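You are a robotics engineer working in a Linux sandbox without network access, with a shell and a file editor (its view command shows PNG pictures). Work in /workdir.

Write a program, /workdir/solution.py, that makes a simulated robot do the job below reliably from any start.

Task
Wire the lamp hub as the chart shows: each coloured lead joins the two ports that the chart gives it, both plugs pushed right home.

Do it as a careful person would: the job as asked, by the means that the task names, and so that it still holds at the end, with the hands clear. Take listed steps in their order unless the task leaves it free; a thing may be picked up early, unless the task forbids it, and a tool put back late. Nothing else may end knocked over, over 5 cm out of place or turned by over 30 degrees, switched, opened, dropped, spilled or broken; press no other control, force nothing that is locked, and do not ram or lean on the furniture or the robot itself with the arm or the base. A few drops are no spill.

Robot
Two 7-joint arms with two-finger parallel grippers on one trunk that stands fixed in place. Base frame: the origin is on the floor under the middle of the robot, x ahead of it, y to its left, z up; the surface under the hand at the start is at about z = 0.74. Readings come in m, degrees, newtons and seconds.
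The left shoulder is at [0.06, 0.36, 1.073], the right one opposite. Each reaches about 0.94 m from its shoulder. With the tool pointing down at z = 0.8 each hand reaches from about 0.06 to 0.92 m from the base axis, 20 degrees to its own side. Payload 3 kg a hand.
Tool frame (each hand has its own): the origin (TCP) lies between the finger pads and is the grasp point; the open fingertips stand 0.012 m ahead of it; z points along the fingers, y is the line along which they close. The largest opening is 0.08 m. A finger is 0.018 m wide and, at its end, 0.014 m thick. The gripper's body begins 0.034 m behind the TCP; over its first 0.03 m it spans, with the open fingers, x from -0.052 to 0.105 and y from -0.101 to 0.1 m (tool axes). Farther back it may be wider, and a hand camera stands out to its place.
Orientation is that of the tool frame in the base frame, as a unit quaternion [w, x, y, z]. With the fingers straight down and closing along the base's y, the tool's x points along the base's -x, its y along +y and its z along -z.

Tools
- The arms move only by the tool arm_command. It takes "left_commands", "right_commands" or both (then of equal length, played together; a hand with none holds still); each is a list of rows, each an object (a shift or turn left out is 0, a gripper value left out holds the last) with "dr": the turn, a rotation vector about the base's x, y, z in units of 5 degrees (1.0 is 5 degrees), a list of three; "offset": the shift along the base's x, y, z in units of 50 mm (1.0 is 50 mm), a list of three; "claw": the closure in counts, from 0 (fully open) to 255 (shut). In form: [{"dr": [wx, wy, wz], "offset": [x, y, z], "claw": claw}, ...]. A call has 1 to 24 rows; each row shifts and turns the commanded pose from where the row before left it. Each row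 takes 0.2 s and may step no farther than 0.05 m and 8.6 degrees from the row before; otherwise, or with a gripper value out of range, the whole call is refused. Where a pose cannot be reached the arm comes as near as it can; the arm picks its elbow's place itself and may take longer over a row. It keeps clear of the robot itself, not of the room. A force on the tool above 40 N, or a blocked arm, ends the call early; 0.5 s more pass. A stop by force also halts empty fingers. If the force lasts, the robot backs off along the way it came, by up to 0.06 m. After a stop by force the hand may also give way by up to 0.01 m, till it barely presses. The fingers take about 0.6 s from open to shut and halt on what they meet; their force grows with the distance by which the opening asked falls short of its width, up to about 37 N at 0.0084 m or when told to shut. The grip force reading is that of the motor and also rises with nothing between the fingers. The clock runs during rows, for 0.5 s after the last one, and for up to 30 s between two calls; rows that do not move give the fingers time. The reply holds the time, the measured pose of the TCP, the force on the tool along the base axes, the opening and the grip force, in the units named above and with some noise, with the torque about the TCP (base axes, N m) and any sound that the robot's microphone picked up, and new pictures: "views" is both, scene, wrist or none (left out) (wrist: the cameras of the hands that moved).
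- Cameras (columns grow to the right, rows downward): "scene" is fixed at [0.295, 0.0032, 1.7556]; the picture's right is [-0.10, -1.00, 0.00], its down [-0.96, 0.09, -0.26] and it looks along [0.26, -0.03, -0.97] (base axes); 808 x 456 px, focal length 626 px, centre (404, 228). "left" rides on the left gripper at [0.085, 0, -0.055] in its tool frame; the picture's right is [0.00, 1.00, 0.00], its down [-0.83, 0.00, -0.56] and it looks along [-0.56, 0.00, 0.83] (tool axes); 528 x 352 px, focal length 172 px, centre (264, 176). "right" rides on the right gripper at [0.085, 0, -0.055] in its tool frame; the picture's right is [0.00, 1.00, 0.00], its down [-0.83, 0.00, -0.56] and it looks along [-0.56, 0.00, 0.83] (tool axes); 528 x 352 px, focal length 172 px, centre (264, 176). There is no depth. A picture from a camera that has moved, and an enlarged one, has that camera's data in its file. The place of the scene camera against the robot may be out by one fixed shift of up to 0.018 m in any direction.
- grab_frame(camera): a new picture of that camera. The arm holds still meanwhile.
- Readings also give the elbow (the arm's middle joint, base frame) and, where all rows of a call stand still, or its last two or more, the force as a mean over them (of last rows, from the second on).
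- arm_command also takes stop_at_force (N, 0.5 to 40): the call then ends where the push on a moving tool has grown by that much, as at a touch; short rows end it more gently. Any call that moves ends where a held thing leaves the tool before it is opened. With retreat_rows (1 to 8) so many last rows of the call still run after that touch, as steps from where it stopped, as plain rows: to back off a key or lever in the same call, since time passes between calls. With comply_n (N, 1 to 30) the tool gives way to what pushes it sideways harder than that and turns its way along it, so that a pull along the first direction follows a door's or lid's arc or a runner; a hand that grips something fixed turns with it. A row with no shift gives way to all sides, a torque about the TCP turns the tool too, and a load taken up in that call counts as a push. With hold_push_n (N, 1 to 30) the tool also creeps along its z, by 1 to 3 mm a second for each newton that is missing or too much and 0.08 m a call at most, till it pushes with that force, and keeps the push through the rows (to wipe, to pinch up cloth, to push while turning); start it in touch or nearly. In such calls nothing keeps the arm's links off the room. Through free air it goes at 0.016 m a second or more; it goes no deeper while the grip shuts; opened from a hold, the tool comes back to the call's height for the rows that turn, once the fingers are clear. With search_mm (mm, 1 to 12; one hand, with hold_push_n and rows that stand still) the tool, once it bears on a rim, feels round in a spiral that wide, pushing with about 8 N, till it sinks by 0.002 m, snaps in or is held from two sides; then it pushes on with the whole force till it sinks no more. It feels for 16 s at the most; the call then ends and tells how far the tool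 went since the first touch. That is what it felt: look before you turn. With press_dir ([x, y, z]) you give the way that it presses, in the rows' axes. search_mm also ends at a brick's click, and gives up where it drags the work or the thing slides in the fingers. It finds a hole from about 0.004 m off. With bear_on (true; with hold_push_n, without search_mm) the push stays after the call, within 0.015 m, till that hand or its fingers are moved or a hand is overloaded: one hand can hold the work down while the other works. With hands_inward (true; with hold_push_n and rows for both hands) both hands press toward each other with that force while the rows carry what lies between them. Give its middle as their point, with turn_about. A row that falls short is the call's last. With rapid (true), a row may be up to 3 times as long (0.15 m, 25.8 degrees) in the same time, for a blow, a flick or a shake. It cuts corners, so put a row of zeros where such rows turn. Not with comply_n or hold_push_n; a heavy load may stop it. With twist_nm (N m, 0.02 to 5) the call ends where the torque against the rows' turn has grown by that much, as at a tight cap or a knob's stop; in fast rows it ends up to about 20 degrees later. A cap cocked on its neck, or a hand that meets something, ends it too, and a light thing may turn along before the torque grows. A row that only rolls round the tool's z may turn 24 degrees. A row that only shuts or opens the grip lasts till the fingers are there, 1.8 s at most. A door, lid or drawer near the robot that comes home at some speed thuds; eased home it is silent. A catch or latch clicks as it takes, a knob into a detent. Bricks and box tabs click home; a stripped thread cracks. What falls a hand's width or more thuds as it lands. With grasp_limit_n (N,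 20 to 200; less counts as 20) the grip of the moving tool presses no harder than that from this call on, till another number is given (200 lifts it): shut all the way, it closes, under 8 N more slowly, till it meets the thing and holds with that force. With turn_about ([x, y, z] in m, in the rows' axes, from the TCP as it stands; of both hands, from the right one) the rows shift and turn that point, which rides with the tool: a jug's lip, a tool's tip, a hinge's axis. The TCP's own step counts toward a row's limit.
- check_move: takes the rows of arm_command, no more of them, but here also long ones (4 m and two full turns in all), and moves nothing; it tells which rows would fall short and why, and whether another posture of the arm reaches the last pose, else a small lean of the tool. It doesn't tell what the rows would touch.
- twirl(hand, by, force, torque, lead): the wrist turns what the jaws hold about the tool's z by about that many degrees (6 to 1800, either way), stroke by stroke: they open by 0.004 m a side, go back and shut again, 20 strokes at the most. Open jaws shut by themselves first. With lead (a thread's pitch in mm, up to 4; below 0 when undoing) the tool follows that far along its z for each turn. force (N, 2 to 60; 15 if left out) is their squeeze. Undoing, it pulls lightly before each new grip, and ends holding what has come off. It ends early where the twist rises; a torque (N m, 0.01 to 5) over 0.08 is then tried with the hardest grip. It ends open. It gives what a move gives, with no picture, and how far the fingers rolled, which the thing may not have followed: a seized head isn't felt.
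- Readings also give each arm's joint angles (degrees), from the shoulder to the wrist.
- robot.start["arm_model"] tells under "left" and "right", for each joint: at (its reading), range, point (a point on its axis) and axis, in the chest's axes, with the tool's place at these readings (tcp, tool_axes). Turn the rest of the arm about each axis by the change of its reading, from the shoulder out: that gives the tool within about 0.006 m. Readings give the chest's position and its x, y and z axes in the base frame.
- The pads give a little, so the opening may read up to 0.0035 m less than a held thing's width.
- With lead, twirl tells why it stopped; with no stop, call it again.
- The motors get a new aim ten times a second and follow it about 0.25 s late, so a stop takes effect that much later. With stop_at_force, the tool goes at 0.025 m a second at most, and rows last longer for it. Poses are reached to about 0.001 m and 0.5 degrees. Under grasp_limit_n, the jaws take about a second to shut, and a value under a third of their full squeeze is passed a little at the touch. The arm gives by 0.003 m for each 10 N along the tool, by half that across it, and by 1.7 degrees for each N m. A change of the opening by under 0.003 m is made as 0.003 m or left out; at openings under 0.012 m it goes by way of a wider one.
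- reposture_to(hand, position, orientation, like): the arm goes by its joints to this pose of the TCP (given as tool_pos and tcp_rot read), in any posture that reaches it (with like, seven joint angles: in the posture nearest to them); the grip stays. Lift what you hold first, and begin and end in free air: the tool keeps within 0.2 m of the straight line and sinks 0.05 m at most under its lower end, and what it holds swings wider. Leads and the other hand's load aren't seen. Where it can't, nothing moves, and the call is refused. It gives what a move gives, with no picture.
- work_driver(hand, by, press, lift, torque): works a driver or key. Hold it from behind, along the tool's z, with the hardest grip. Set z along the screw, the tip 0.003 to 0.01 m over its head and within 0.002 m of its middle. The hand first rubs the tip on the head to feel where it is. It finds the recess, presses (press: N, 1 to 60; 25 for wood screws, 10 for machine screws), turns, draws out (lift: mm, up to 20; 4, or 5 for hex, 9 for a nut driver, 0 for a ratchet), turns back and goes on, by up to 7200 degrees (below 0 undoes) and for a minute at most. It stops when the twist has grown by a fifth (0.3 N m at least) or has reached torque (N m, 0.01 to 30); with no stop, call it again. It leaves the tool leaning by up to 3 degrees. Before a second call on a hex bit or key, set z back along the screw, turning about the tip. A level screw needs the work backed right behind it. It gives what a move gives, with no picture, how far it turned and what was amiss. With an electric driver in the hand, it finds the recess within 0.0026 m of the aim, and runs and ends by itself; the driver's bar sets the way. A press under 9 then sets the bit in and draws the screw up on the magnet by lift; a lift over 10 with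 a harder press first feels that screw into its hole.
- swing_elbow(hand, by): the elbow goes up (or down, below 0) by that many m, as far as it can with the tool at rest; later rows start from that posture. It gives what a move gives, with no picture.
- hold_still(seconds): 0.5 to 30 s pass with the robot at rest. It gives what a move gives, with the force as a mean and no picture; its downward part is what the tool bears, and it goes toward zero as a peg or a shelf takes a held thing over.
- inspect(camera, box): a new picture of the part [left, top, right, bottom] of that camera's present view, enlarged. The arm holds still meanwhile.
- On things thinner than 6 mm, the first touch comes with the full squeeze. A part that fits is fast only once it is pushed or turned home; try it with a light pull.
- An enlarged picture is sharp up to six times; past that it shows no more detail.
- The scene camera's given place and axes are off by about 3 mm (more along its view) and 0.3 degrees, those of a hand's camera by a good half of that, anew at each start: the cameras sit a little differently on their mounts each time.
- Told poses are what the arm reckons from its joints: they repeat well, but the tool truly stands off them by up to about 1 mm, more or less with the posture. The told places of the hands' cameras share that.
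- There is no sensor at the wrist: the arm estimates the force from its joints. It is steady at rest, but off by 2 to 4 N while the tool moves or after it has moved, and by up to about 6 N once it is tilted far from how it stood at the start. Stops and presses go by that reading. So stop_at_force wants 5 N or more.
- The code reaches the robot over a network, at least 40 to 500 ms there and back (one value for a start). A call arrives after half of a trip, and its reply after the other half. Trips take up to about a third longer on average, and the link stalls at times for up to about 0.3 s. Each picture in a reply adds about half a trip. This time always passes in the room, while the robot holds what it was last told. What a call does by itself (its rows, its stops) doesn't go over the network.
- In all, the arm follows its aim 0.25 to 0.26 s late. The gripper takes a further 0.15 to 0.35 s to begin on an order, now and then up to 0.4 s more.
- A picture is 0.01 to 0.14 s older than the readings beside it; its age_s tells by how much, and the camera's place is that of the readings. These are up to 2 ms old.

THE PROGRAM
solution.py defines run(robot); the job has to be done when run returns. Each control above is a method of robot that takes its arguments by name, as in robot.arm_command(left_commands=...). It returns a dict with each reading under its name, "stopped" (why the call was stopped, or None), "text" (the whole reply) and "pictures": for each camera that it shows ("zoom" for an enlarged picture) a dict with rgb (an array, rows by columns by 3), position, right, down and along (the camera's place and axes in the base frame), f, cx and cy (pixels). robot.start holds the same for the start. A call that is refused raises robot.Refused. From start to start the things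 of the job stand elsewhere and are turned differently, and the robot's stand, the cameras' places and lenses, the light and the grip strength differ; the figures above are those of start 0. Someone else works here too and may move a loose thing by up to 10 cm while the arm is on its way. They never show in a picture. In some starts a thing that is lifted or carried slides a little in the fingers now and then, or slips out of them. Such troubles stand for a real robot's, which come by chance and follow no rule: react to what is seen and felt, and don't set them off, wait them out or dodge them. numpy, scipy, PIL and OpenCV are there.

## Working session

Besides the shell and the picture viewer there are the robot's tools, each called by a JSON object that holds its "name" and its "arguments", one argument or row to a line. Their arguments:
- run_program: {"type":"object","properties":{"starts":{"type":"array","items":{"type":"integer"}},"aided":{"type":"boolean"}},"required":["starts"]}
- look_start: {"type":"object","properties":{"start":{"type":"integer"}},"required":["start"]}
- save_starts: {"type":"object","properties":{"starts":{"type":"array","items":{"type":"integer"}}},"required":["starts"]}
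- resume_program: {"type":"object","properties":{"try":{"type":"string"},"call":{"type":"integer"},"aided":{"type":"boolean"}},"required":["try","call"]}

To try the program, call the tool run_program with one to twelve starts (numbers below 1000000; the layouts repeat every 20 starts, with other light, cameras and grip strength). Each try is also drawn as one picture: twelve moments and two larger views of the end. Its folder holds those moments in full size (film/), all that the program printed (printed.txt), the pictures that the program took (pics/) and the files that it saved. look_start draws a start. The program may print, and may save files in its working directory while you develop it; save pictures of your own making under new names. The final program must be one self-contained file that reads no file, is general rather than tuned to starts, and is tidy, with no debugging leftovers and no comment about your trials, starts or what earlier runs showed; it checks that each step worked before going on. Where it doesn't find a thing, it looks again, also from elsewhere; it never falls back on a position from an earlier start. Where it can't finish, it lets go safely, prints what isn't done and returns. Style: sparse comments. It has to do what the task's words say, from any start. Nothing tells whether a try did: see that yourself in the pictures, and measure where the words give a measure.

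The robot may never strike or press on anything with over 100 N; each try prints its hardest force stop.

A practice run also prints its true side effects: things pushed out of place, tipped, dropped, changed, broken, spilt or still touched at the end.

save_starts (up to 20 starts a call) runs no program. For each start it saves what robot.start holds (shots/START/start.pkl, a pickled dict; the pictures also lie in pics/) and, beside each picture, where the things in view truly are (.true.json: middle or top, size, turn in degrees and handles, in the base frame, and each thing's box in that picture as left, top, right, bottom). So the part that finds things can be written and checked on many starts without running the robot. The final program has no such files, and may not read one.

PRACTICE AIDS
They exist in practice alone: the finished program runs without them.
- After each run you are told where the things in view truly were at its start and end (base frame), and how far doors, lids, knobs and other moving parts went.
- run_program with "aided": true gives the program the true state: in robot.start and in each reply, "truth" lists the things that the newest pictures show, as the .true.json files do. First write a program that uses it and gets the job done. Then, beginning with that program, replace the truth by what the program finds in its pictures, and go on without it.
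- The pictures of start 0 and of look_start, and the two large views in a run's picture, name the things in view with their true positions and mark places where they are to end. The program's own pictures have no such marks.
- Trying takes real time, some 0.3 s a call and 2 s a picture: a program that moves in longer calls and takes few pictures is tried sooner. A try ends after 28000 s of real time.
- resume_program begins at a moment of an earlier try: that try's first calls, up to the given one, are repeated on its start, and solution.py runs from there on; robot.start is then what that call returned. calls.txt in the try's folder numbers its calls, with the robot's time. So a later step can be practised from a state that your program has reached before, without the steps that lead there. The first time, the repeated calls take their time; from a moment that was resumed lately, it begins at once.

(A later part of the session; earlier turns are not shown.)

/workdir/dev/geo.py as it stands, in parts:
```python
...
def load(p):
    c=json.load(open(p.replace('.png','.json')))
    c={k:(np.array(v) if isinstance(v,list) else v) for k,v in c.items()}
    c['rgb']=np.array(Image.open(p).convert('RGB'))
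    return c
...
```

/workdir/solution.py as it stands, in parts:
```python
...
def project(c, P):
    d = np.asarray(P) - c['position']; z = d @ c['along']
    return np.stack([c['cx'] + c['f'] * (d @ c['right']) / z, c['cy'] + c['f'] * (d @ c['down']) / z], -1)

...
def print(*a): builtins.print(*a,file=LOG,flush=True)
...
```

View /workdir/v/a.png

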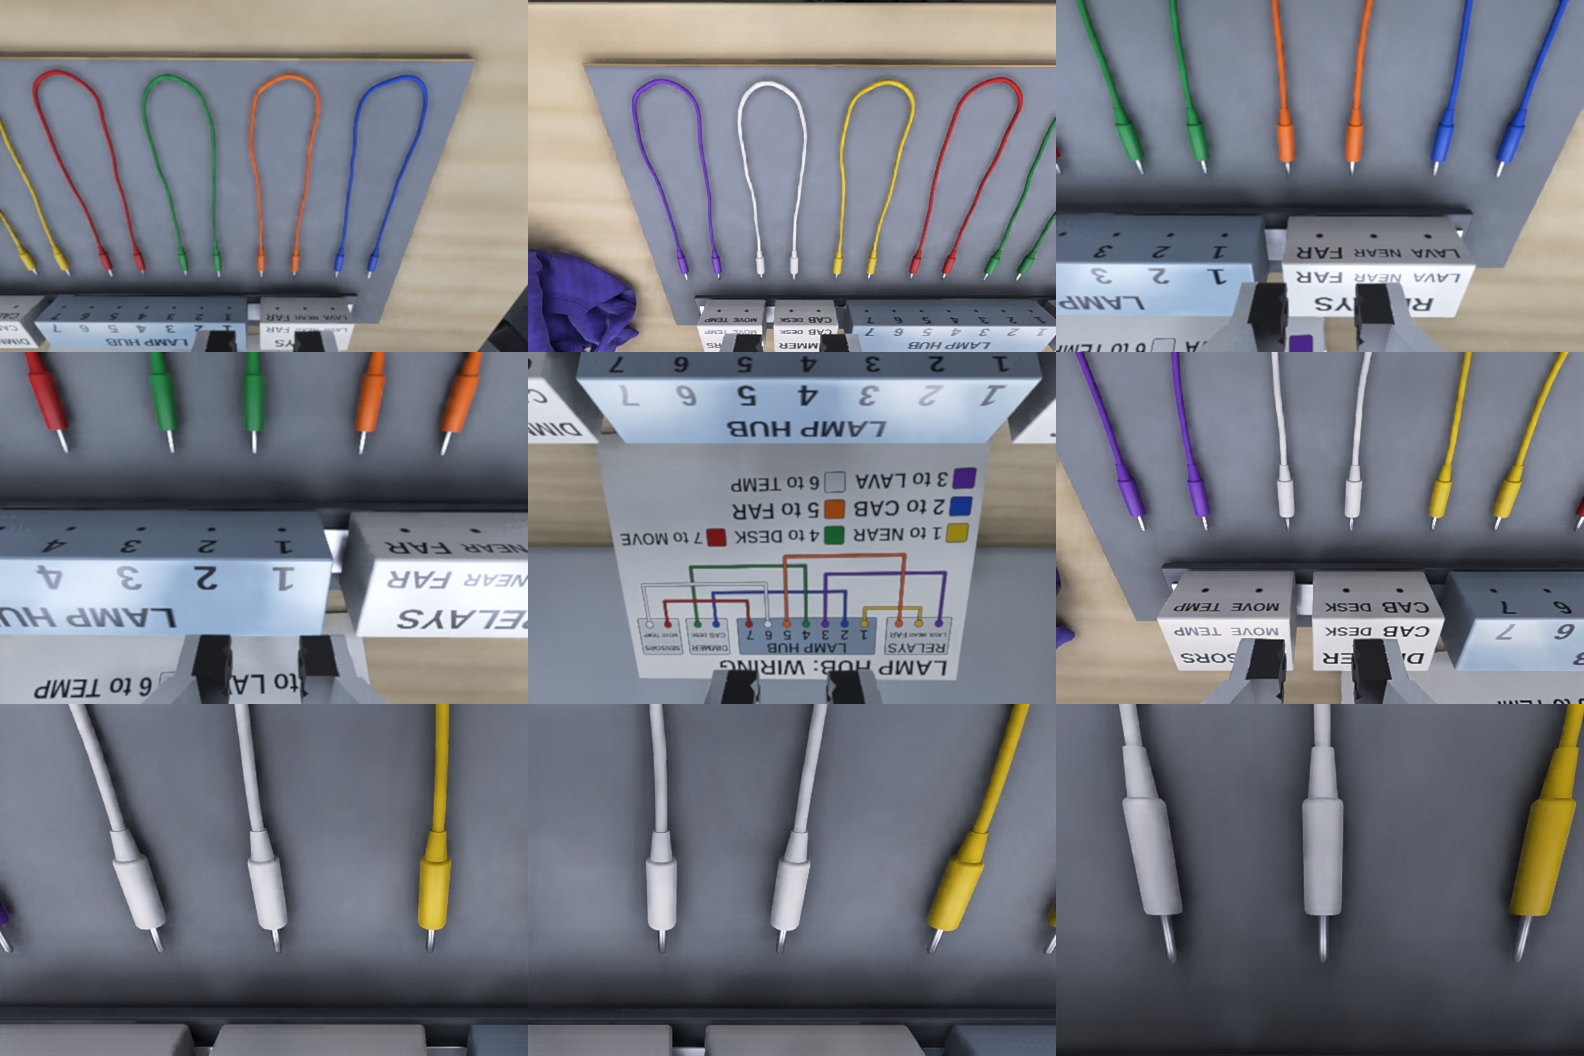

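```bash
cd /workdir
mkdir -p src; cat > src/1_vision.py <<'EOF'
"""Wire the lamp hub: read the chart, find ports and plugs with the hand cameras, push each plug home."""
import itertools

import cv2
import numpy as np
from scipy import ndimage
from scipy.optimize import least_squares
from scipy.spatial.transform import Rotation

# Hue in degrees and least saturation of each lead, after balancing on the grey mat.
HUES = {'red': (1, 0.38), 'orange': (19, 0.50), 'yellow': (47, 0.53),
        'green': (131, 0.28), 'blue': (225, 0.35), 'purple': (272, 0.30)}
COLOURS = list(HUES) + ['white']
BARE, HIDDEN = -1, -2

# The plug: pin, barrel and strain relief, then the cord.
PIN, BARREL, RELIEF = 0.014, 0.026, 0.011
RADIUS, CORD_RADIUS = 0.0055, 0.0022
UP = np.array([0.0, 0.0, 1.0])


def unit(v):
    return v / np.maximum(np.linalg.norm(v, axis=-1, keepdims=True), 1e-12)


def wrap(degrees):
    return (degrees + 180.0) % 360.0 - 180.0


def heading(yaw, pitch=0.0):
    yaw, pitch = np.broadcast_arrays(np.radians(yaw), np.radians(pitch))
    return np.stack([np.cos(yaw) * np.cos(pitch), np.sin(yaw) * np.cos(pitch), np.sin(pitch)], -1)


def angles(direction):
    x, y, z = unit(direction)
    return np.degrees(np.arctan2(y, x)), np.degrees(np.arcsin(z))


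def grid(*axes):
    return np.stack(np.meshgrid(*axes, indexing='ij'), -1).reshape(-1, len(axes))


def disc(radius):
    size = 2 * max(1, int(round(radius))) + 1
    return cv2.getStructuringElement(cv2.MORPH_ELLIPSE, (size, size))


class View:
    """A picture with its camera, and the lead colour of each pixel."""

    def __init__(self, picture, shift=0.0):
        self.rgb = picture['rgb'].astype(np.float32)
        self.eye = np.array(picture['position'], float) + shift
        self.axes = np.array([picture['right'], picture['down'], picture['along']], float)
        self.focal = float(picture['f'])
        self.centre = np.array([picture['cx'], picture['cy']], float) - 0.5
        self.hidden = np.zeros(self.rgb.shape[:2], np.uint8)
        self.balanced = self.labels = None

    def depth(self, points):
        return np.maximum((points - self.eye) @ self.axes[2], 1e-3)

    def project(self, points):
        return self.centre + self.focal * ((points - self.eye) @ self.axes[:2].T) / self.depth(points)[..., None]

    def rays(self, pixels):
        return unit((np.asarray(pixels) - self.centre) / self.focal @ self.axes[:2] + self.axes[2])

    def on_level(self, pixels, height):
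        rays = self.rays(pixels)
        return self.eye + rays * ((height - self.eye[2]) / np.minimum(rays[..., 2:], -1e-3))

    def pixels(self, step=1):
        rows, columns = self.hidden.shape
        return np.stack(np.meshgrid(np.arange(0, columns, step), np.arange(0, rows, step)), -1)

    def hide(self, corners):
        """Mark what a convex body covers."""
        corners = corners[self.depth(corners) > 0.005]
        if len(corners) > 2:
            outline = cv2.convexHull(np.clip(self.project(corners), -3e4, 3e4).round().astype(np.int32))
            cv2.fillConvexPoly(self.hidden, outline, 1)

    def classify(self, grey, distance):
        """Label the pixels; distance is about how far the leads are from the camera."""
        self.balanced = cv2.GaussianBlur(self.rgb, (0, 0), 0.7) / (255.0 * np.float32(grey))
        hue, saturation, value = cv2.split(cv2.cvtColor(self.balanced, cv2.COLOR_RGB2HSV))
        gaps = np.stack([np.abs(wrap(hue - h)) for h, _ in HUES.values()])
        nearest = gaps.argmin(0)
        floor = np.array([s for _, s in HUES.values()])[nearest]
        vivid = (saturation > floor) & (gaps.min(0) < 22) & (saturation * value > 0.05)
        labels = np.where(vivid, nearest, BARE).astype(np.int8)

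        # White is told from the mat by being brighter than its surroundings in every channel.
        per_mm = self.focal / distance / 1000
        level = self.balanced.min(2)
        plain = (labels == BARE) & (self.hidden == 0)
        if plain.any():
            near = ndimage.distance_transform_edt(~plain, return_distances=False, return_indices=True)
            scale = min(1.0, 0.5 / per_mm)
            small = cv2.resize(level[tuple(near)], None, fx=scale, fy=scale, interpolation=cv2.INTER_AREA)
            ground = cv2.medianBlur(np.clip(small * 230, 0, 255).astype(np.uint8), 2 * int(25 * per_mm * scale) + 1)
            ground = cv2.resize(ground.astype(np.float32) / 230, level.shape[::-1])
            white = plain & (level > 1.22 * ground + 0.01) & (saturation < 0.3)
            white = cv2.morphologyEx(white.astype(np.uint8), cv2.MORPH_OPEN, np.ones((2, 2), np.uint8), anchor=(0, 0))
            labels[white > 0] = COLOURS.index('white')
        if per_mm > 2:
            for k in np.unique(labels[labels >= 0]):
                filled = cv2.morphologyEx((labels == k).astype(np.uint8), cv2.MORPH_CLOSE, disc(0.7 * per_mm))
                labels[(filled > 0) & (labels == BARE)] = k
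        labels[self.hidden > 0] = HIDDEN
        self.labels = labels
        return self

    def lookup(self, image, pixels, outside):
        at = np.round(pixels).astype(int)
        rows, columns = image.shape
        inside = (at[..., 0] >= 0) & (at[..., 0] < columns) & (at[..., 1] >= 0) & (at[..., 1] < rows)
        return np.where(inside, image[np.clip(at[..., 1], 0, rows - 1), np.clip(at[..., 0], 0, columns - 1)], outside)

    def label_at(self, points):
        return self.lookup(self.labels, self.project(points), HIDDEN)

    def strength(self, colour):
        """An image that steps down where a thing of this colour ends."""
        if colour == 'white':
            return self.balanced.mean(2)
        pure = cv2.cvtColor(np.float32([[[HUES[colour][0], 1, 1]]]), cv2.COLOR_HSV2RGB)[0, 0]
        return self.balanced @ unit(pure - pure.mean())


def mat_grey(view, level):
    """The colour cast of the mat, taken from the plain pixels beside the leads."""
    view.classify(np.ones(3), view.eye[2] - level)
    leads = np.isin(view.labels, [COLOURS.index(c) for c in ('red', 'green', 'orange', 'blue')]).astype(np.uint8)
    leads = cv2.morphologyEx(leads, cv2.MORPH_OPEN, np.ones((2, 2), np.uint8))
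    beside = (cv2.dilate(leads, disc(14)) > cv2.dilate(leads, disc(4))) & (view.labels == BARE)
    beside &= view.rgb.mean(2) > 60
    if beside.sum() < 200:
        return None
    grey = np.median(view.rgb[beside] / view.rgb[beside].mean(1, keepdims=True), 0)
    return grey / grey[1]


# A plug's pose is x, y, z of its barrel's middle, then the yaw and pitch of its pin.

def silhouette(poses, eye):
    """Points on the plug's outline as seen from eye, and the outward direction at each."""
    middle, axis = poses[..., None, :3], heading(poses[..., 3], poses[..., 4])[..., None, :]
    sight = unit(middle - eye)
    side = unit(np.cross(axis, sight))
    ahead = np.cross(sight, side)
    slant = np.sum(axis * sight, -1, keepdims=True)
    lift = np.cross(side, axis)
    lift = lift * np.where(np.sum(lift * ahead, -1, keepdims=True) < 0, -1.0, 1.0)

    half, rim = BARREL / 2, RADIUS - 0.0002
    model = [(s, RADIUS, phi) for s in np.linspace(0.002 - half, half - 0.002, 6) for phi in (0, 180)]
    model += [(half - 0.0002, rim, phi) for phi in (25, 42, 58, 74, 106, 122, 138, 155)]
    model += [(0.0002 - half, rim, phi) for phi in (-18, -30, -150, -162)]
    model += [(-half - s, 0.0042 - 0.0012 * s / RELIEF, phi) for s in (0.0055, 0.0075, 0.0095) for phi in (0, 180)]
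    s, r, phi = np.array(model).T[:, :, None]
    cos, sin = np.cos(np.radians(phi)), np.sin(np.radians(phi))
    points = middle + s * axis + r * (cos * side + sin * lift)
    return points, unit(cos * side * np.maximum(np.abs(slant), 0.15) + sin * ahead)


def agreement(views, colour, poses, margin):
    """From 0 to 1: how well a plug at each pose explains the pictures."""
    own = COLOURS.index(colour)
    total, count = 0.0, 0.0
    for view in views:
        points, out = silhouette(poses, view.eye)
        inner, outer = view.label_at(points - margin * out), view.label_at(points + margin * out)
        seen = (inner != HIDDEN) & (outer != HIDDEN)
        total = total + (seen * ((inner == own) + 0.4 * ((inner >= 0) & (inner != own)) - (outer == own))).sum(-1)
        count = count + np.maximum(seen.sum(-1), 0.5 * seen.shape[-1])
    return total / count


def spot_plugs(view, colour, level):
    """Rough poses of this colour's plugs, taken to lie at that level, as (score, pose), best first."""
    mask = (view.labels == COLOURS.index(colour)).astype(np.uint8)
    per_mm = view.focal / max(view.eye[2] - level, 0.05) / 1000
    thick = cv2.distanceTransform(cv2.morphologyEx(mask, cv2.MORPH_CLOSE, disc(0.8 * per_mm)), cv2.DIST_L2, 5)
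    pixels = np.argwhere(thick > 1.2)[:, ::-1]
    if not len(pixels):
        return []
    points = view.on_level(pixels, level)
    scale = view.depth(points) / view.focal
    radius = thick[pixels[:, 1], pixels[:, 0]] * scale
    widest = cv2.dilate(thick, disc(6 * per_mm))[pixels[:, 1], pixels[:, 0]] * scale
    points = points[(radius > 0.003) & (widest < 0.0135) & (scale < 0.003)]
    points = np.unique(np.round(points[:, :2] / 0.002), axis=0)[:1500] * 0.002
    if not len(points):
        return []
    poses = np.array([[x, y, level, yaw, 0.0] for x, y in points for yaw in range(-180, 180, 12)])
    scores = agreement([view], colour, poses, 0.0025)
    found = []
    while scores.max() > 0.45 and len(found) < 4:
        best = poses[scores.argmax()]
        near = best + grid(*[np.linspace(-0.002, 0.002, 5)] * 2, [0.0], np.linspace(-8, 8, 5), [0.0])
        fine = agreement([view], colour, near, 0.0025) + agreement([view], colour, near, 0.0015)
        found.append((fine.max() / 2, near[fine > fine.max() - 0.03].mean(0)))
        offset = poses[:, :3] - best[:3]
        axis = heading(best[3])
        scores[(np.abs(offset @ axis) < 0.02) & (np.abs(offset @ np.cross(UP, axis)) < 0.008)] = 0
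    return sorted(found, key=lambda item: -item[0])


def fit_plug(views, colour, pose, spread, expected=None):
    """Draw a rough pose onto the edges in the pictures; spread weighs how near it stays to expected.

    Returns the pose and the share of the outline that found its edge."""
    expected = pose if expected is None else expected
    own, spread = COLOURS.index(colour), np.asarray(spread, float)
    images = [view.strength(colour) for view in views]
    share = 0.0
    for reach in (0.003, 0.002, 0.0012, 0.0008):
        marks, usable = [], 0
        for view, image in zip(views, images):
            points, out = silhouette(pose, view.eye)
            scale = view.depth(pose[:3]) / view.focal
            at = view.project(points)
            normal = unit(view.project(points + 1e-4 * out) - at)
            steps = np.arange(-reach / scale - 1.5, reach / scale + 1.6, 0.5)
            line = at[:, None] + steps[:, None] * normal[:, None]
            profile = ndimage.map_coordinates(image, [line[..., 1], line[..., 0]], order=1, mode='nearest')
            fall = -ndimage.gaussian_filter1d(profile, 1.5, axis=1, order=1, mode='nearest')
            best = fall.argmax(1)
            labels = view.lookup(view.labels, line, HIDDEN)
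            clear = (labels != HIDDEN).all(1)
            usable += clear.sum()
            peak = fall.max(1)
            good = clear & (labels == own).any(1) & (best > 0) & (best < len(steps) - 1)
            if good.sum() > 3:
                good &= peak > 0.25 * np.median(peak[good])
                marks.append((view, good, normal[good], line[np.arange(len(best)), best][good], scale))

        def misfit(step):
            trial = pose + step * [0.001, 0.001, 0.001, 2.0, 2.0]
            parts = [np.sum((view.project(silhouette(trial, view.eye)[0][good]) - edge) * normal, 1) * scale / 0.0002
                     for view, good, normal, edge, scale in marks]
            return np.concatenate(parts + [(trial - expected) / spread])

        if not marks:
            return pose, 0.0
        result = least_squares(misfit, np.zeros(5), loss='cauchy', f_scale=max(1.0, reach / 0.0008), max_nfev=25)
        pose = pose + result.x * [0.001, 0.001, 0.001, 2.0, 2.0]
        share = (np.abs(result.fun[:-5]) < 2.5).sum() / max(usable, 12)
    return pose, share


def triangulate_plug(views, colour, near, level):
    """The full pose of the plug that the last view shows nearest to that point."""
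    found = [pose for score, pose in spot_plugs(views[-1], colour, level) if score > 0.45]
    if not found:
        return None
    best = min(found, key=lambda pose: np.linalg.norm(pose[:2] - near[:2]))
    sight = best[:3] - views[-1].eye
    poses = np.array([np.r_[best[:3] + sight * rise / sight[2] + slide * heading(best[3]), best[3] + turn, pitch]
                      for rise in np.arange(-0.004, 0.04, 0.002) for slide in (-0.003, 0.0, 0.003)
                      for turn in (0.0, 180.0) for pitch in range(-40, 41, 10)])
    scores = agreement(views, colour, poses, 0.002) + agreement(views, colour, poses, 0.001)
    pose, share = fit_plug(views, colour, poses[scores.argmax()], [0.01, 0.01, 0.01, 30, 30])
    pose[3] = wrap(pose[3])
    return pose if share > 0.45 and agreement(views, colour, pose, 0.0012) > 0.5 else None


def carve(views, centre, floor, span=0.09):
    """The points near centre that all views agree to be part of a lead, and the colour of each."""
    side = np.arange(-span, span, 0.0015)
    points = grid(side, side, np.arange(0.002, 0.062, 0.002)) + [centre[0], centre[1], floor]
    for view in views:
        points = points[view.label_at(points) != BARE]
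    labels = np.array([view.label_at(points) for view in views])
    votes = np.array([(labels == k).sum(0) for k in range(len(COLOURS))])
    keep = votes.max(0) >= 2
    return points[keep], votes.argmax(0)[keep], votes.max(0)[keep]


def dark_spots(view):
    """Middles and widths, in pixels, of the small lone dark spots in a picture."""
    grey = cv2.GaussianBlur(view.rgb.mean(2), (0, 0), 0.8)
    dark = 1 - (grey + 1) / (cv2.morphologyEx(grey, cv2.MORPH_CLOSE, disc(view.focal / 40)) + 1)
    count, parts, stats, _ = cv2.connectedComponentsWithStats((dark > 0.2).astype(np.uint8))
    spots = []
    for k in range(1, count):
        left, top, width, height, area = stats[k]
        if not (5 < area and max(width, height) < view.focal / 18 and area > 0.5 * width * height):
            continue
        box = np.s_[max(top - 3, 0):top + height + 3, max(left - 3, 0):left + width + 3]
        peak = dark[box].max()
        if peak < 0.3 or view.hidden[box].any() or dark[box].shape != (height + 6, width + 6):
            continue
        weight = np.maximum(dark[box] - 0.4 * peak, 0) * (parts[box] == k)
        if weight.any():
            row, column = ndimage.center_of_mass(weight)
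            spots.append((left - 3 + column, top - 3 + row, (weight > 0).any(0).sum()))
    return np.array(spots).reshape(-1, 3)


def nearest_point(eyes, rays):
    across = np.eye(3) - rays[:, :, None] * rays[:, None, :]
    return np.linalg.solve(across.sum(0), np.einsum('nij,nj->i', across, eyes))


def find_holes(views, floor):
    """The port holes that several views agree on: dark spots of a pin's size in one level row."""
    spots = [dark_spots(view) for view in views]
    points = []
    for (a, view_a), (b, view_b) in itertools.combinations(enumerate(views), 2):
        for spot_a, spot_b in itertools.product(spots[a], spots[b]):
            rays = np.array([view_a.rays(spot_a[:2]), view_b.rays(spot_b[:2])])
            if rays[0] @ rays[1] > 0.985:
                continue
            point = nearest_point(np.array([view_a.eye, view_b.eye]), rays)
            if not floor + 0.018 < point[2] < floor + 0.08:
                continue
            seen = []
            for view, found in zip(views, spots):
                if len(found):
                    scale = view.depth(point) / view.focal
                    miss = np.linalg.norm(found[:, :2] - view.project(point), axis=1) * scale
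                    k = miss.argmin()
                    if miss[k] < 0.0011 and 0.0025 < found[k, 2] * scale < 0.0075:
                        seen.append((view.eye, view.rays(found[k, :2])))
            if len(seen) >= 2:
                points.append(np.r_[nearest_point(*map(np.array, zip(*seen))), len(seen)])
    kept = []
    for point in sorted(points, key=lambda p: -p[3]):
        if all(np.linalg.norm(point[:3] - other[:3]) > 0.004 for other in kept):
            kept.append(point)
    kept, row = np.array(kept).reshape(-1, 4), np.zeros((0, 4))
    for p, q in itertools.combinations(kept, 2):
        if np.linalg.norm(p[:2] - q[:2]) > 0.06 and abs(p[2] - q[2]) < 0.002:
            on_line = kept[np.linalg.norm(np.cross(kept[:, :3] - p[:3], unit(q[:3] - p[:3])), axis=1) < 0.002]
            if (on_line[:, 3] - 1).sum() > (row[:, 3] - 1).sum():
                row = on_line
    return row[np.argsort(-row[:, 1]), :3]
EOF
cat > dev/t1.py <<'EOF'
import pickle,glob,sys,time
exec(open('/workdir/src/1_vision.py').read())
np.set_printoptions(precision=4,suppress=True,linewidth=150)
from PIL import Image
PAL=np.array([[255,0,0],[255,140,0],[255,255,0],[0,200,0],[0,80,255],[170,0,255],[255,255,255],[60,0,60],[0,0,0]],np.uint8)
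def ld(f):
    d=pickle.load(open(f,'rb')); return View(d['pic']),d
if __name__=='__main__':
  ims=[]
  for s in (10,31,1):
    R=f'/workdir/runs/007_start{s}/'
    G={}
    for h,f in zip('lr',sorted(glob.glob(R+'*over.pkl'))):
        v,d=ld(f); G[h]=mat_grey(v,0.75); t=time.time(); v.classify(G[h],0.33)
        print(s,h,G[h],[(c,[(round(sc,2),p[[0,1,3]].round(3).tolist()) for sc,p in spot_plugs(v,c,0.7555)]) for c in ('white','purple','yellow','green')],time.time()-t)
        if s==10: ims.append(PAL[v.labels])
    fs=sorted(glob.glob(R+'*ports.pkl'))
    for k in range(0,len(fs),5):
        t=time.time(); print(find_holes([ld(f)[0] for f in fs[k:k+5]],0.75).T,time.time()-t)
    fs=sorted(glob.glob(R+'*close.pkl'))
    for k,c in zip(range(0,len(fs),3),('white','purple')):
        vs=[ld(f)[0].classify(G['r'],0.16) for f in fs[k:k+3]]
        t=time.time(); p=triangulate_plug(vs,c,vs[-1].eye,0.7555); print(c,p,time.time()-t, fit_plug(vs,c,p,[.01,.01,.01,30,30])[1],agreement(vs,c,p,0.0012))
        if s==10:
          for v in vs[1:]:
            im=(0.6*v.rgb+0.4*PAL[v.labels]).astype(np.uint8) if c=='white' else v.rgb.astype(np.uint8).copy()
            for q in v.project(silhouette(p,v.eye)[0]): cv2.circle(im,tuple(np.round(q).astype(int)),1,(255,0,0),-1)
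            ims.append(im)
        t=time.time(); pts,lab,vo=carve(vs,p,0.75); print(len(pts),time.time()-t)
  Image.fromarray(np.vstack([np.hstack(ims[:3]),np.hstack(ims[3:6])])).save('/workdir/v/a.png')
EOF
python3 dev/t1.py
```

```text
10 l [0.9312 1.     1.1398] [('white', [(np.float64(0.87), [0.65, -0.097, 80.0]), (np.float64(0.83), [0.644, -0.234, -88.0]), (np.float64(0.78), [0.596, -0.234, -60.0]), (np.float64(0.75), [0.652, 0.002, 80.0])]), ('purple', []), ('yellow', [(np.float64(0.97), [0.517, -0.149, 0.0]), (np.float64(0.95), [0.516, -0.196, 0.0]), (np.float64(0.5), [0.354, -0.142, -184.0])]), ('green', [(np.float64(1.0), [0.518, 0.021, 0.0]), (np.float64(1.0), [0.519, 0.069, 0.0]), (np.float64(0.58), [0.499, 0.07, -184.0]), (np.float64(0.47), [0.314, 0.032, 129.0])])] 0.46358323097229004
10 r [0.9617 1.     1.1235] [('white', [(np.float64(0.98), [0.522, -0.265, 0.0]), (np.float64(0.93), [0.522, -0.313, 0.0]), (np.float64(0.88), [0.715, -0.645, 145.333]), (np.float64(0.87), [0.652, -0.059, 84.0])]), ('purple', [(np.float64(1.0), [0.521, -0.42, 0.0]), (np.float64(1.0), [0.522, -0.372, -1.0]), (np.float64(0.72), [0.67, -0.547, 132.0]), (np.float64(0.68), [0.6, -0.521, -28.0])]), ('yellow', [(np.float64(1.0), [0.522, -0.202, 0.0]), (np.float64(1.0), [0.521, -0.154, 0.0])]), ('green', [(np.float64(1.0), [0.522, 0.016, 0.0]), (np.float64(1.0), [0.522, 0.064, 0.0]), (np.float64(0.55), [0.502, 0.014, -172.0]), (np.float64(0.52), [0.501, 0.065, -181.333])])] 0.6438355445861816
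[[ 0.5815  0.5816  0.5815  0.5814  0.5813  0.5812  0.5812  0.5811  0.5812  0.5812]
 [ 0.2336  0.1938  0.1538  0.0838  0.0438  0.0038 -0.0363 -0.0763 -0.1165 -0.1566]
 [ 0.7849  0.7847  0.7846  0.7844  0.7845  0.7844  0.7844  0.7842  0.7839  0.7837]] 0.21281647682189941
[[ 0.5839  0.5839  0.5839  0.5839  0.584   0.5839  0.5838  0.5836  0.5834  0.5833]
 [ 0.0426  0.0028 -0.0371 -0.077  -0.1171 -0.1571 -0.2271 -0.2671 -0.332  -0.3719]
 [ 0.784   0.7839  0.7838  0.7835  0.7834  0.7835  0.7834  0.7835  0.7835  0.7837]] 0.28554821014404297
white [ 0.523  -0.2628  0.7531 -0.3637 -0.1649] 0.1564939022064209 0.7444444444444445 0.8111111111111111
5774 0.06142902374267578
purple [ 0.5228 -0.3728  0.7527 -0.3749 -1.5553] 0.1746842861175537 0.9 0.9888888888888889
4415 0.06584692001342773
31 l [0.9228 1.     1.1902] [('white', [(np.float64(0.92), [0.794, 0.015, 80.0]), (np.float64(0.78), [0.795, 0.064, 80.0]), (np.float64(0.73), [0.794, -0.123, -80.0]), (np.float64(0.7), [0.74, -0.12, -68.0])]), ('purple', []), ('yellow', [(np.float64(1.0), [0.663, -0.037, 0.0]), (np.float64(0.97), [0.663, -0.085, -4.0]), (np.float64(0.5), [0.597, -0.086, -180.0]), (np.float64(0.4), [0.5, -0.03, -176.667])]), ('green', [(np.float64(1.0), [0.663, 0.134, 2.0]), (np.float64(1.0), [0.663, 0.182, 0.0]), (np.float64(0.53), [0.639, 0.136, -186.0])])] 0.4414939880371094
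31 r [0.9266 1.     1.1551] [('white', [(np.float64(0.93), [0.799, 0.299, 65.333]), (np.float64(0.92), [0.666, -0.147, 4.0]), (np.float64(0.88), [0.666, -0.195, 0.0]), (np.float64(0.83), [0.795, 0.104, -90.0])]), ('purple', [(np.float64(1.0), [0.664, -0.303, 1.333]), (np.float64(1.0), [0.663, -0.255, 0.0]), (np.float64(0.93), [0.706, -0.545, 156.0]), (np.float64(0.87), [0.65, -0.518, -106.0])]), ('yellow', [(np.float64(0.95), [0.663, -0.037, 0.0]), (np.float64(0.88), [0.657, -0.084, -180.0]), (np.float64(0.57), [0.676, -0.084, 0.0])]), ('green', [(np.float64(1.0), [0.664, 0.184, 2.0]), (np.float64(0.98), [0.664, 0.136, 2.0]), (np.float64(0.63), [0.498, 0.126, -181.333]), (np.float64(0.52), [0.642, 0.133, -172.0])])] 0.530689001083374
[[ 0.7262  0.7262  0.7263  0.7266  0.7267  0.7267  0.7268  0.7271  0.7272  0.7272]
 [ 0.3474  0.3074  0.2673  0.1973  0.1573  0.1172  0.0773  0.0373 -0.0027 -0.0426]
 [ 0.7832  0.7835  0.7835  0.7835  0.7836  0.7836  0.7837  0.7835  0.7834  0.7837]] 0.20466279983520508
[[ 0.7256  0.7257  0.7258  0.7264  0.7264  0.7267  0.727   0.7271  0.7274  0.7279]
 [ 0.1597  0.1199  0.0799  0.0402  0.0001 -0.0398 -0.1099 -0.15   -0.215  -0.2552]
 [ 0.7852  0.7851  0.785   0.7843  0.7845  0.7843  0.7841  0.784   0.7841  0.7837]] 0.2245337963104248
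white [ 0.6665 -0.1463  0.7541  0.1366  2.0732] 0.18021941184997559 0.7222222222222222 0.7666666666666667
6870 0.06593561172485352
purple [ 0.667  -0.2563  0.7538  0.1861 -2.3452] 0.15848207473754883 0.9 1.0
5419 0.05791974067687988
1 l [0.9155 1.     1.1538] [('white', [(np.float64(0.9), [0.751, 0.215, -180.0]), (np.float64(0.88), [0.742, -0.014, 80.0]), (np.float64(0.82), [0.743, 0.035, 80.0]), (np.float64(0.8), [0.737, -0.152, -88.0])]), ('purple', []), ('yellow', [(np.float64(1.0), [0.609, -0.066, 0.0]), (np.float64(0.98), [0.609, -0.114, -2.0]), (np.float64(0.57), [0.438, -0.056, -186.0]), (np.float64(0.53), [0.589, -0.065, -184.0])]), ('green', [(np.float64(1.0), [0.612, 0.104, -1.333]), (np.float64(1.0), [0.612, 0.152, 0.0]), (np.float64(0.53), [0.594, 0.153, -184.0]), (np.float64(0.52), [0.591, 0.104, -176.0])])] 0.386277437210083
1 r [0.9527 1.     1.1429] [('white', [(np.float64(0.93), [0.613, -0.23, 0.0]), (np.float64(0.88), [0.614, -0.182, 0.0]), (np.float64(0.85), [0.746, 0.069, -90.667]), (np.float64(0.82), [0.746, 0.113, -92.0])]), ('purple', [(np.float64(1.0), [0.612, -0.338, 0.0]), (np.float64(1.0), [0.613, -0.291, -0.8]), (np.float64(0.7), [0.703, -0.608, 152.0]), (np.float64(0.68), [0.658, -0.424, 32.0])]), ('yellow', [(np.float64(1.0), [0.613, -0.119, -2.0]), (np.float64(1.0), [0.613, -0.071, 0.0]), (np.float64(0.58), [0.594, -0.12, -176.0]), (np.float64(0.55), [0.593, -0.07, -184.0])]), ('green', [(np.float64(1.0), [0.616, 0.101, -0.8]), (np.float64(1.0), [0.616, 0.15, 0.0]), (np.float64(0.63), [0.446, 0.092, -180.0]), (np.float64(0.5), [0.596, 0.1, 8.0])])] 0.5506796836853027
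[[ 0.6781  0.6773  0.6771  0.6763  0.6761  0.6756  0.6751  0.6747  0.6742  0.6737]
 [ 0.3172  0.277   0.2368  0.1665  0.1264  0.0864  0.0464  0.0064 -0.0335 -0.0732]
 [ 0.7821  0.7829  0.7828  0.7832  0.7831  0.7831  0.7831  0.7836  0.7837  0.7839]] 0.13558530807495117
```

View /workdir/v/a.png

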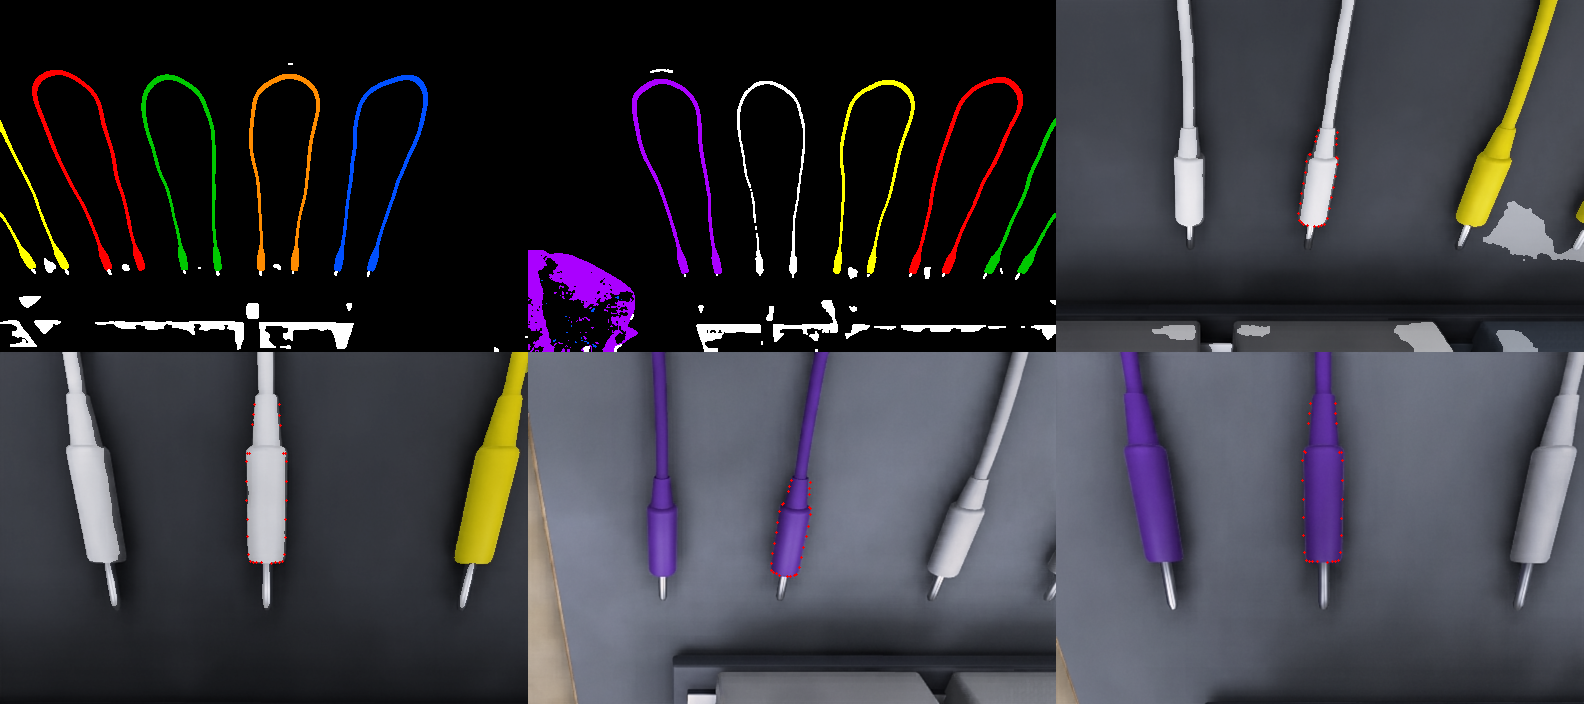

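```bash
cd /workdir; cat > dev/t2.py <<'EOF'
exec(open('/workdir/dev/t1.py').read().split("if __name__")[0])
for s in (10,31):
    R=f'/workdir/runs/007_start{s}/'
    G=mat_grey(ld(sorted(glob.glob(R+'*over.pkl'))[1])[0],0.75)
    fs=sorted(glob.glob(R+'*close.pkl'))
    vs=[ld(f)[0].classify(G,0.16) for f in fs[3:6]]
    p=triangulate_plug(vs,'purple',vs[-1].eye,0.7555)
    v=vs[-1]; a=heading(p[3]); n=np.cross(UP,a); img=v.strength('purple')
    ss=np.arange(-0.034,0.03,0.0005); t=np.arange(-0.01,0.01,0.0001)
    P=p[:3]+ss[:,None,None]*a+t[None,:,None]*n; q=v.project(P)
    I=ndimage.map_coordinates(img,[q[...,1],q[...,0]],order=1)
    g=ndimage.gaussian_filter1d(I,2,axis=1,order=1)
    w=(t[g.argmin(1)]-t[g.argmax(1)])*1000
    print(p, v.eye); print([(round(x*1000,1),round(float(y),1)) for x,y,m in zip(ss,w,I.max(1)) if m>0.1 and (x<-0.011 or x>0.011 or abs(x)<1e-4)].__repr__().replace('np.float64',''))
# white stats
for f in sorted(glob.glob('/workdir/runs/007_start*/p002_over.pkl')):
    v=ld(f)[0]; G=mat_grey(v,0.75); R=f.rsplit('/',1)[0]
    for ff,dist in [(f,0.33)]+[(x,0.16) for x in sorted(glob.glob(R+'/*close.pkl'))[:3]]:
        v=ld(ff)[0].classify(G,dist)
        n,cc,st,_=cv2.connectedComponentsWithStats((v.labels==6).astype(np.uint8))
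        warm=v.balanced[...,0]/v.balanced[...,2]
        print(ff[-22:],'board warm',np.percentile(warm[v.labels==-1],[10,50]).round(2),[(int(st[k,4]),int(st[k,1]),int(st[k,3]),round(float(np.median(warm[cc==k])),2)) for k in range(1,n) if st[k,4]>40 and st[k,1]<280])
EOF
python3 dev/t2.py
```

```text
[ 0.5228 -0.3728  0.7527 -0.3749 -1.5553] [ 0.521  -0.3722  0.9004]
[((-31.5), 3.9), ((-31.0), 3.9), ((-30.5), 3.9), ((-30.0), 3.9), ((-29.5), 3.9), ((-29.0), 3.9), ((-28.5), 3.9), ((-28.0), 3.9), ((-27.5), 3.9), ((-27.0), 3.9), ((-26.5), 3.9), ((-26.0), 3.9), ((-25.5), 3.8), ((-25.0), 3.9), ((-24.5), 4.0), ((-24.0), 5.2), ((-23.5), 5.6), ((-23.0), 5.8), ((-22.5), 5.9), ((-22.0), 5.9), ((-21.5), 6.1), ((-21.0), 6.2), ((-20.5), 6.3), ((-20.0), 6.5), ((-19.5), 6.5), ((-19.0), 6.7), ((-18.5), 6.8), ((-18.0), 6.9), ((-17.5), 7.1), ((-17.0), 7.2), ((-16.5), 7.3), ((-16.0), 7.4), ((-15.5), 7.5), ((-15.0), 7.6), ((-14.5), 7.7), ((-14.0), 8.2), ((-13.5), 9.9), ((-13.0), 10.6), ((-12.5), 10.8), ((-12.0), 10.8), ((-11.5), 10.8), ((0.0), 10.8), ((11.0), 10.8), ((11.5), 10.9), ((12.0), 10.8), ((12.5), 10.5), ((13.0), 9.9), ((13.5), 9.4)]
[ 0.667  -0.2563  0.7538  0.1861 -2.3452] [ 0.6668 -0.2577  0.9007]
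[((-30.0), 3.9), ((-29.5), 3.9), ((-29.0), 3.9), ((-28.5), 3.9), ((-28.0), 3.9), ((-27.5), 3.9), ((-27.0), 3.9), ((-26.5), 3.9), ((-26.0), 3.9), ((-25.5), 3.9), ((-25.0), 3.9), ((-24.5), 4.1), ((-24.0), 5.4), ((-23.5), 5.6), ((-23.0), 5.7), ((-22.5), 5.8), ((-22.0), 6.0), ((-21.5), 6.1), ((-21.0), 6.2), ((-20.5), 6.3), ((-20.0), 6.4), ((-19.5), 6.6), ((-19.0), 6.8), ((-18.5), 6.9), ((-18.0), 6.9), ((-17.5), 7.1), ((-17.0), 7.2), ((-16.5), 7.4), ((-16.0), 7.5), ((-15.5), 7.6), ((-15.0), 7.7), ((-14.5), 8.0), ((-14.0), 8.5), ((-13.5), 10.0), ((-13.0), 10.5), ((-12.5), 10.8), ((-12.0), 10.8), ((-11.5), 10.8), ((0.0), 10.8), ((11.0), 10.8), ((11.5), 10.8), ((12.0), 10.6), ((12.5), 10.4), ((13.0), 10.0), ((13.5), 9.1)]
7_start1/p002_over.pkl board warm [0.97 1.01] [(91, 62, 6, 0.99), (870, 77, 196, 1.14), (52, 152, 23, 1.12), (193, 227, 46, 1.14), (52, 269, 10, 1.01)]
_start10/p002_over.pkl board warm [0.98 1.01] [(61, 69, 4, 0.98), (1013, 81, 197, 1.12), (70, 192, 31, 1.1), (185, 233, 43, 1.13), (85, 267, 12, 1.01), (67, 267, 12, 1.01)]
start10/p015_close.pkl board warm [0.98 1.  ] [(3539, 0, 247, 1.12), (3725, 0, 246, 1.1), (87, 225, 17, 1.08), (379, 228, 35, 1.0)]
start10/p017_close.pkl board warm [0.98 1.  ] [(3840, 0, 240, 1.09), (3798, 0, 239, 1.1), (2760, 201, 61, 1.01), (126, 225, 21, 1.06)]
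start10/p019_close.pkl board warm [0.98 1.  ] [(6112, 0, 254, 1.09), (6561, 0, 256, 1.08), (282, 211, 45, 1.05)]
_start31/p002_over.pkl board warm [0.97 1.  ] [(103, 68, 6, 0.98), (360, 80, 67, 1.15), (72, 122, 35, 1.14), (174, 240, 37, 1.13), (152, 243, 32, 1.14), (45, 268, 9, 1.0)]
start31/p015_close.pkl board warm [0.96 0.99] [(3480, 0, 242, 1.13), (3774, 0, 240, 1.12), (56, 227, 12, 1.08), (285, 228, 32, 1.01)]
start31/p017_close.pkl board warm [0.95 0.99] [(3917, 0, 242, 1.11), (3853, 0, 246, 1.12), (1335, 206, 50, 1.0), (115, 227, 17, 1.12)]
start31/p019_close.pkl board warm [0.96 0.98] [(6099, 0, 252, 1.1), (6537, 0, 248, 1.1), (120, 0, 16, 1.0), (250, 104, 43, 1.0), (323, 203, 47, 1.05)]
```

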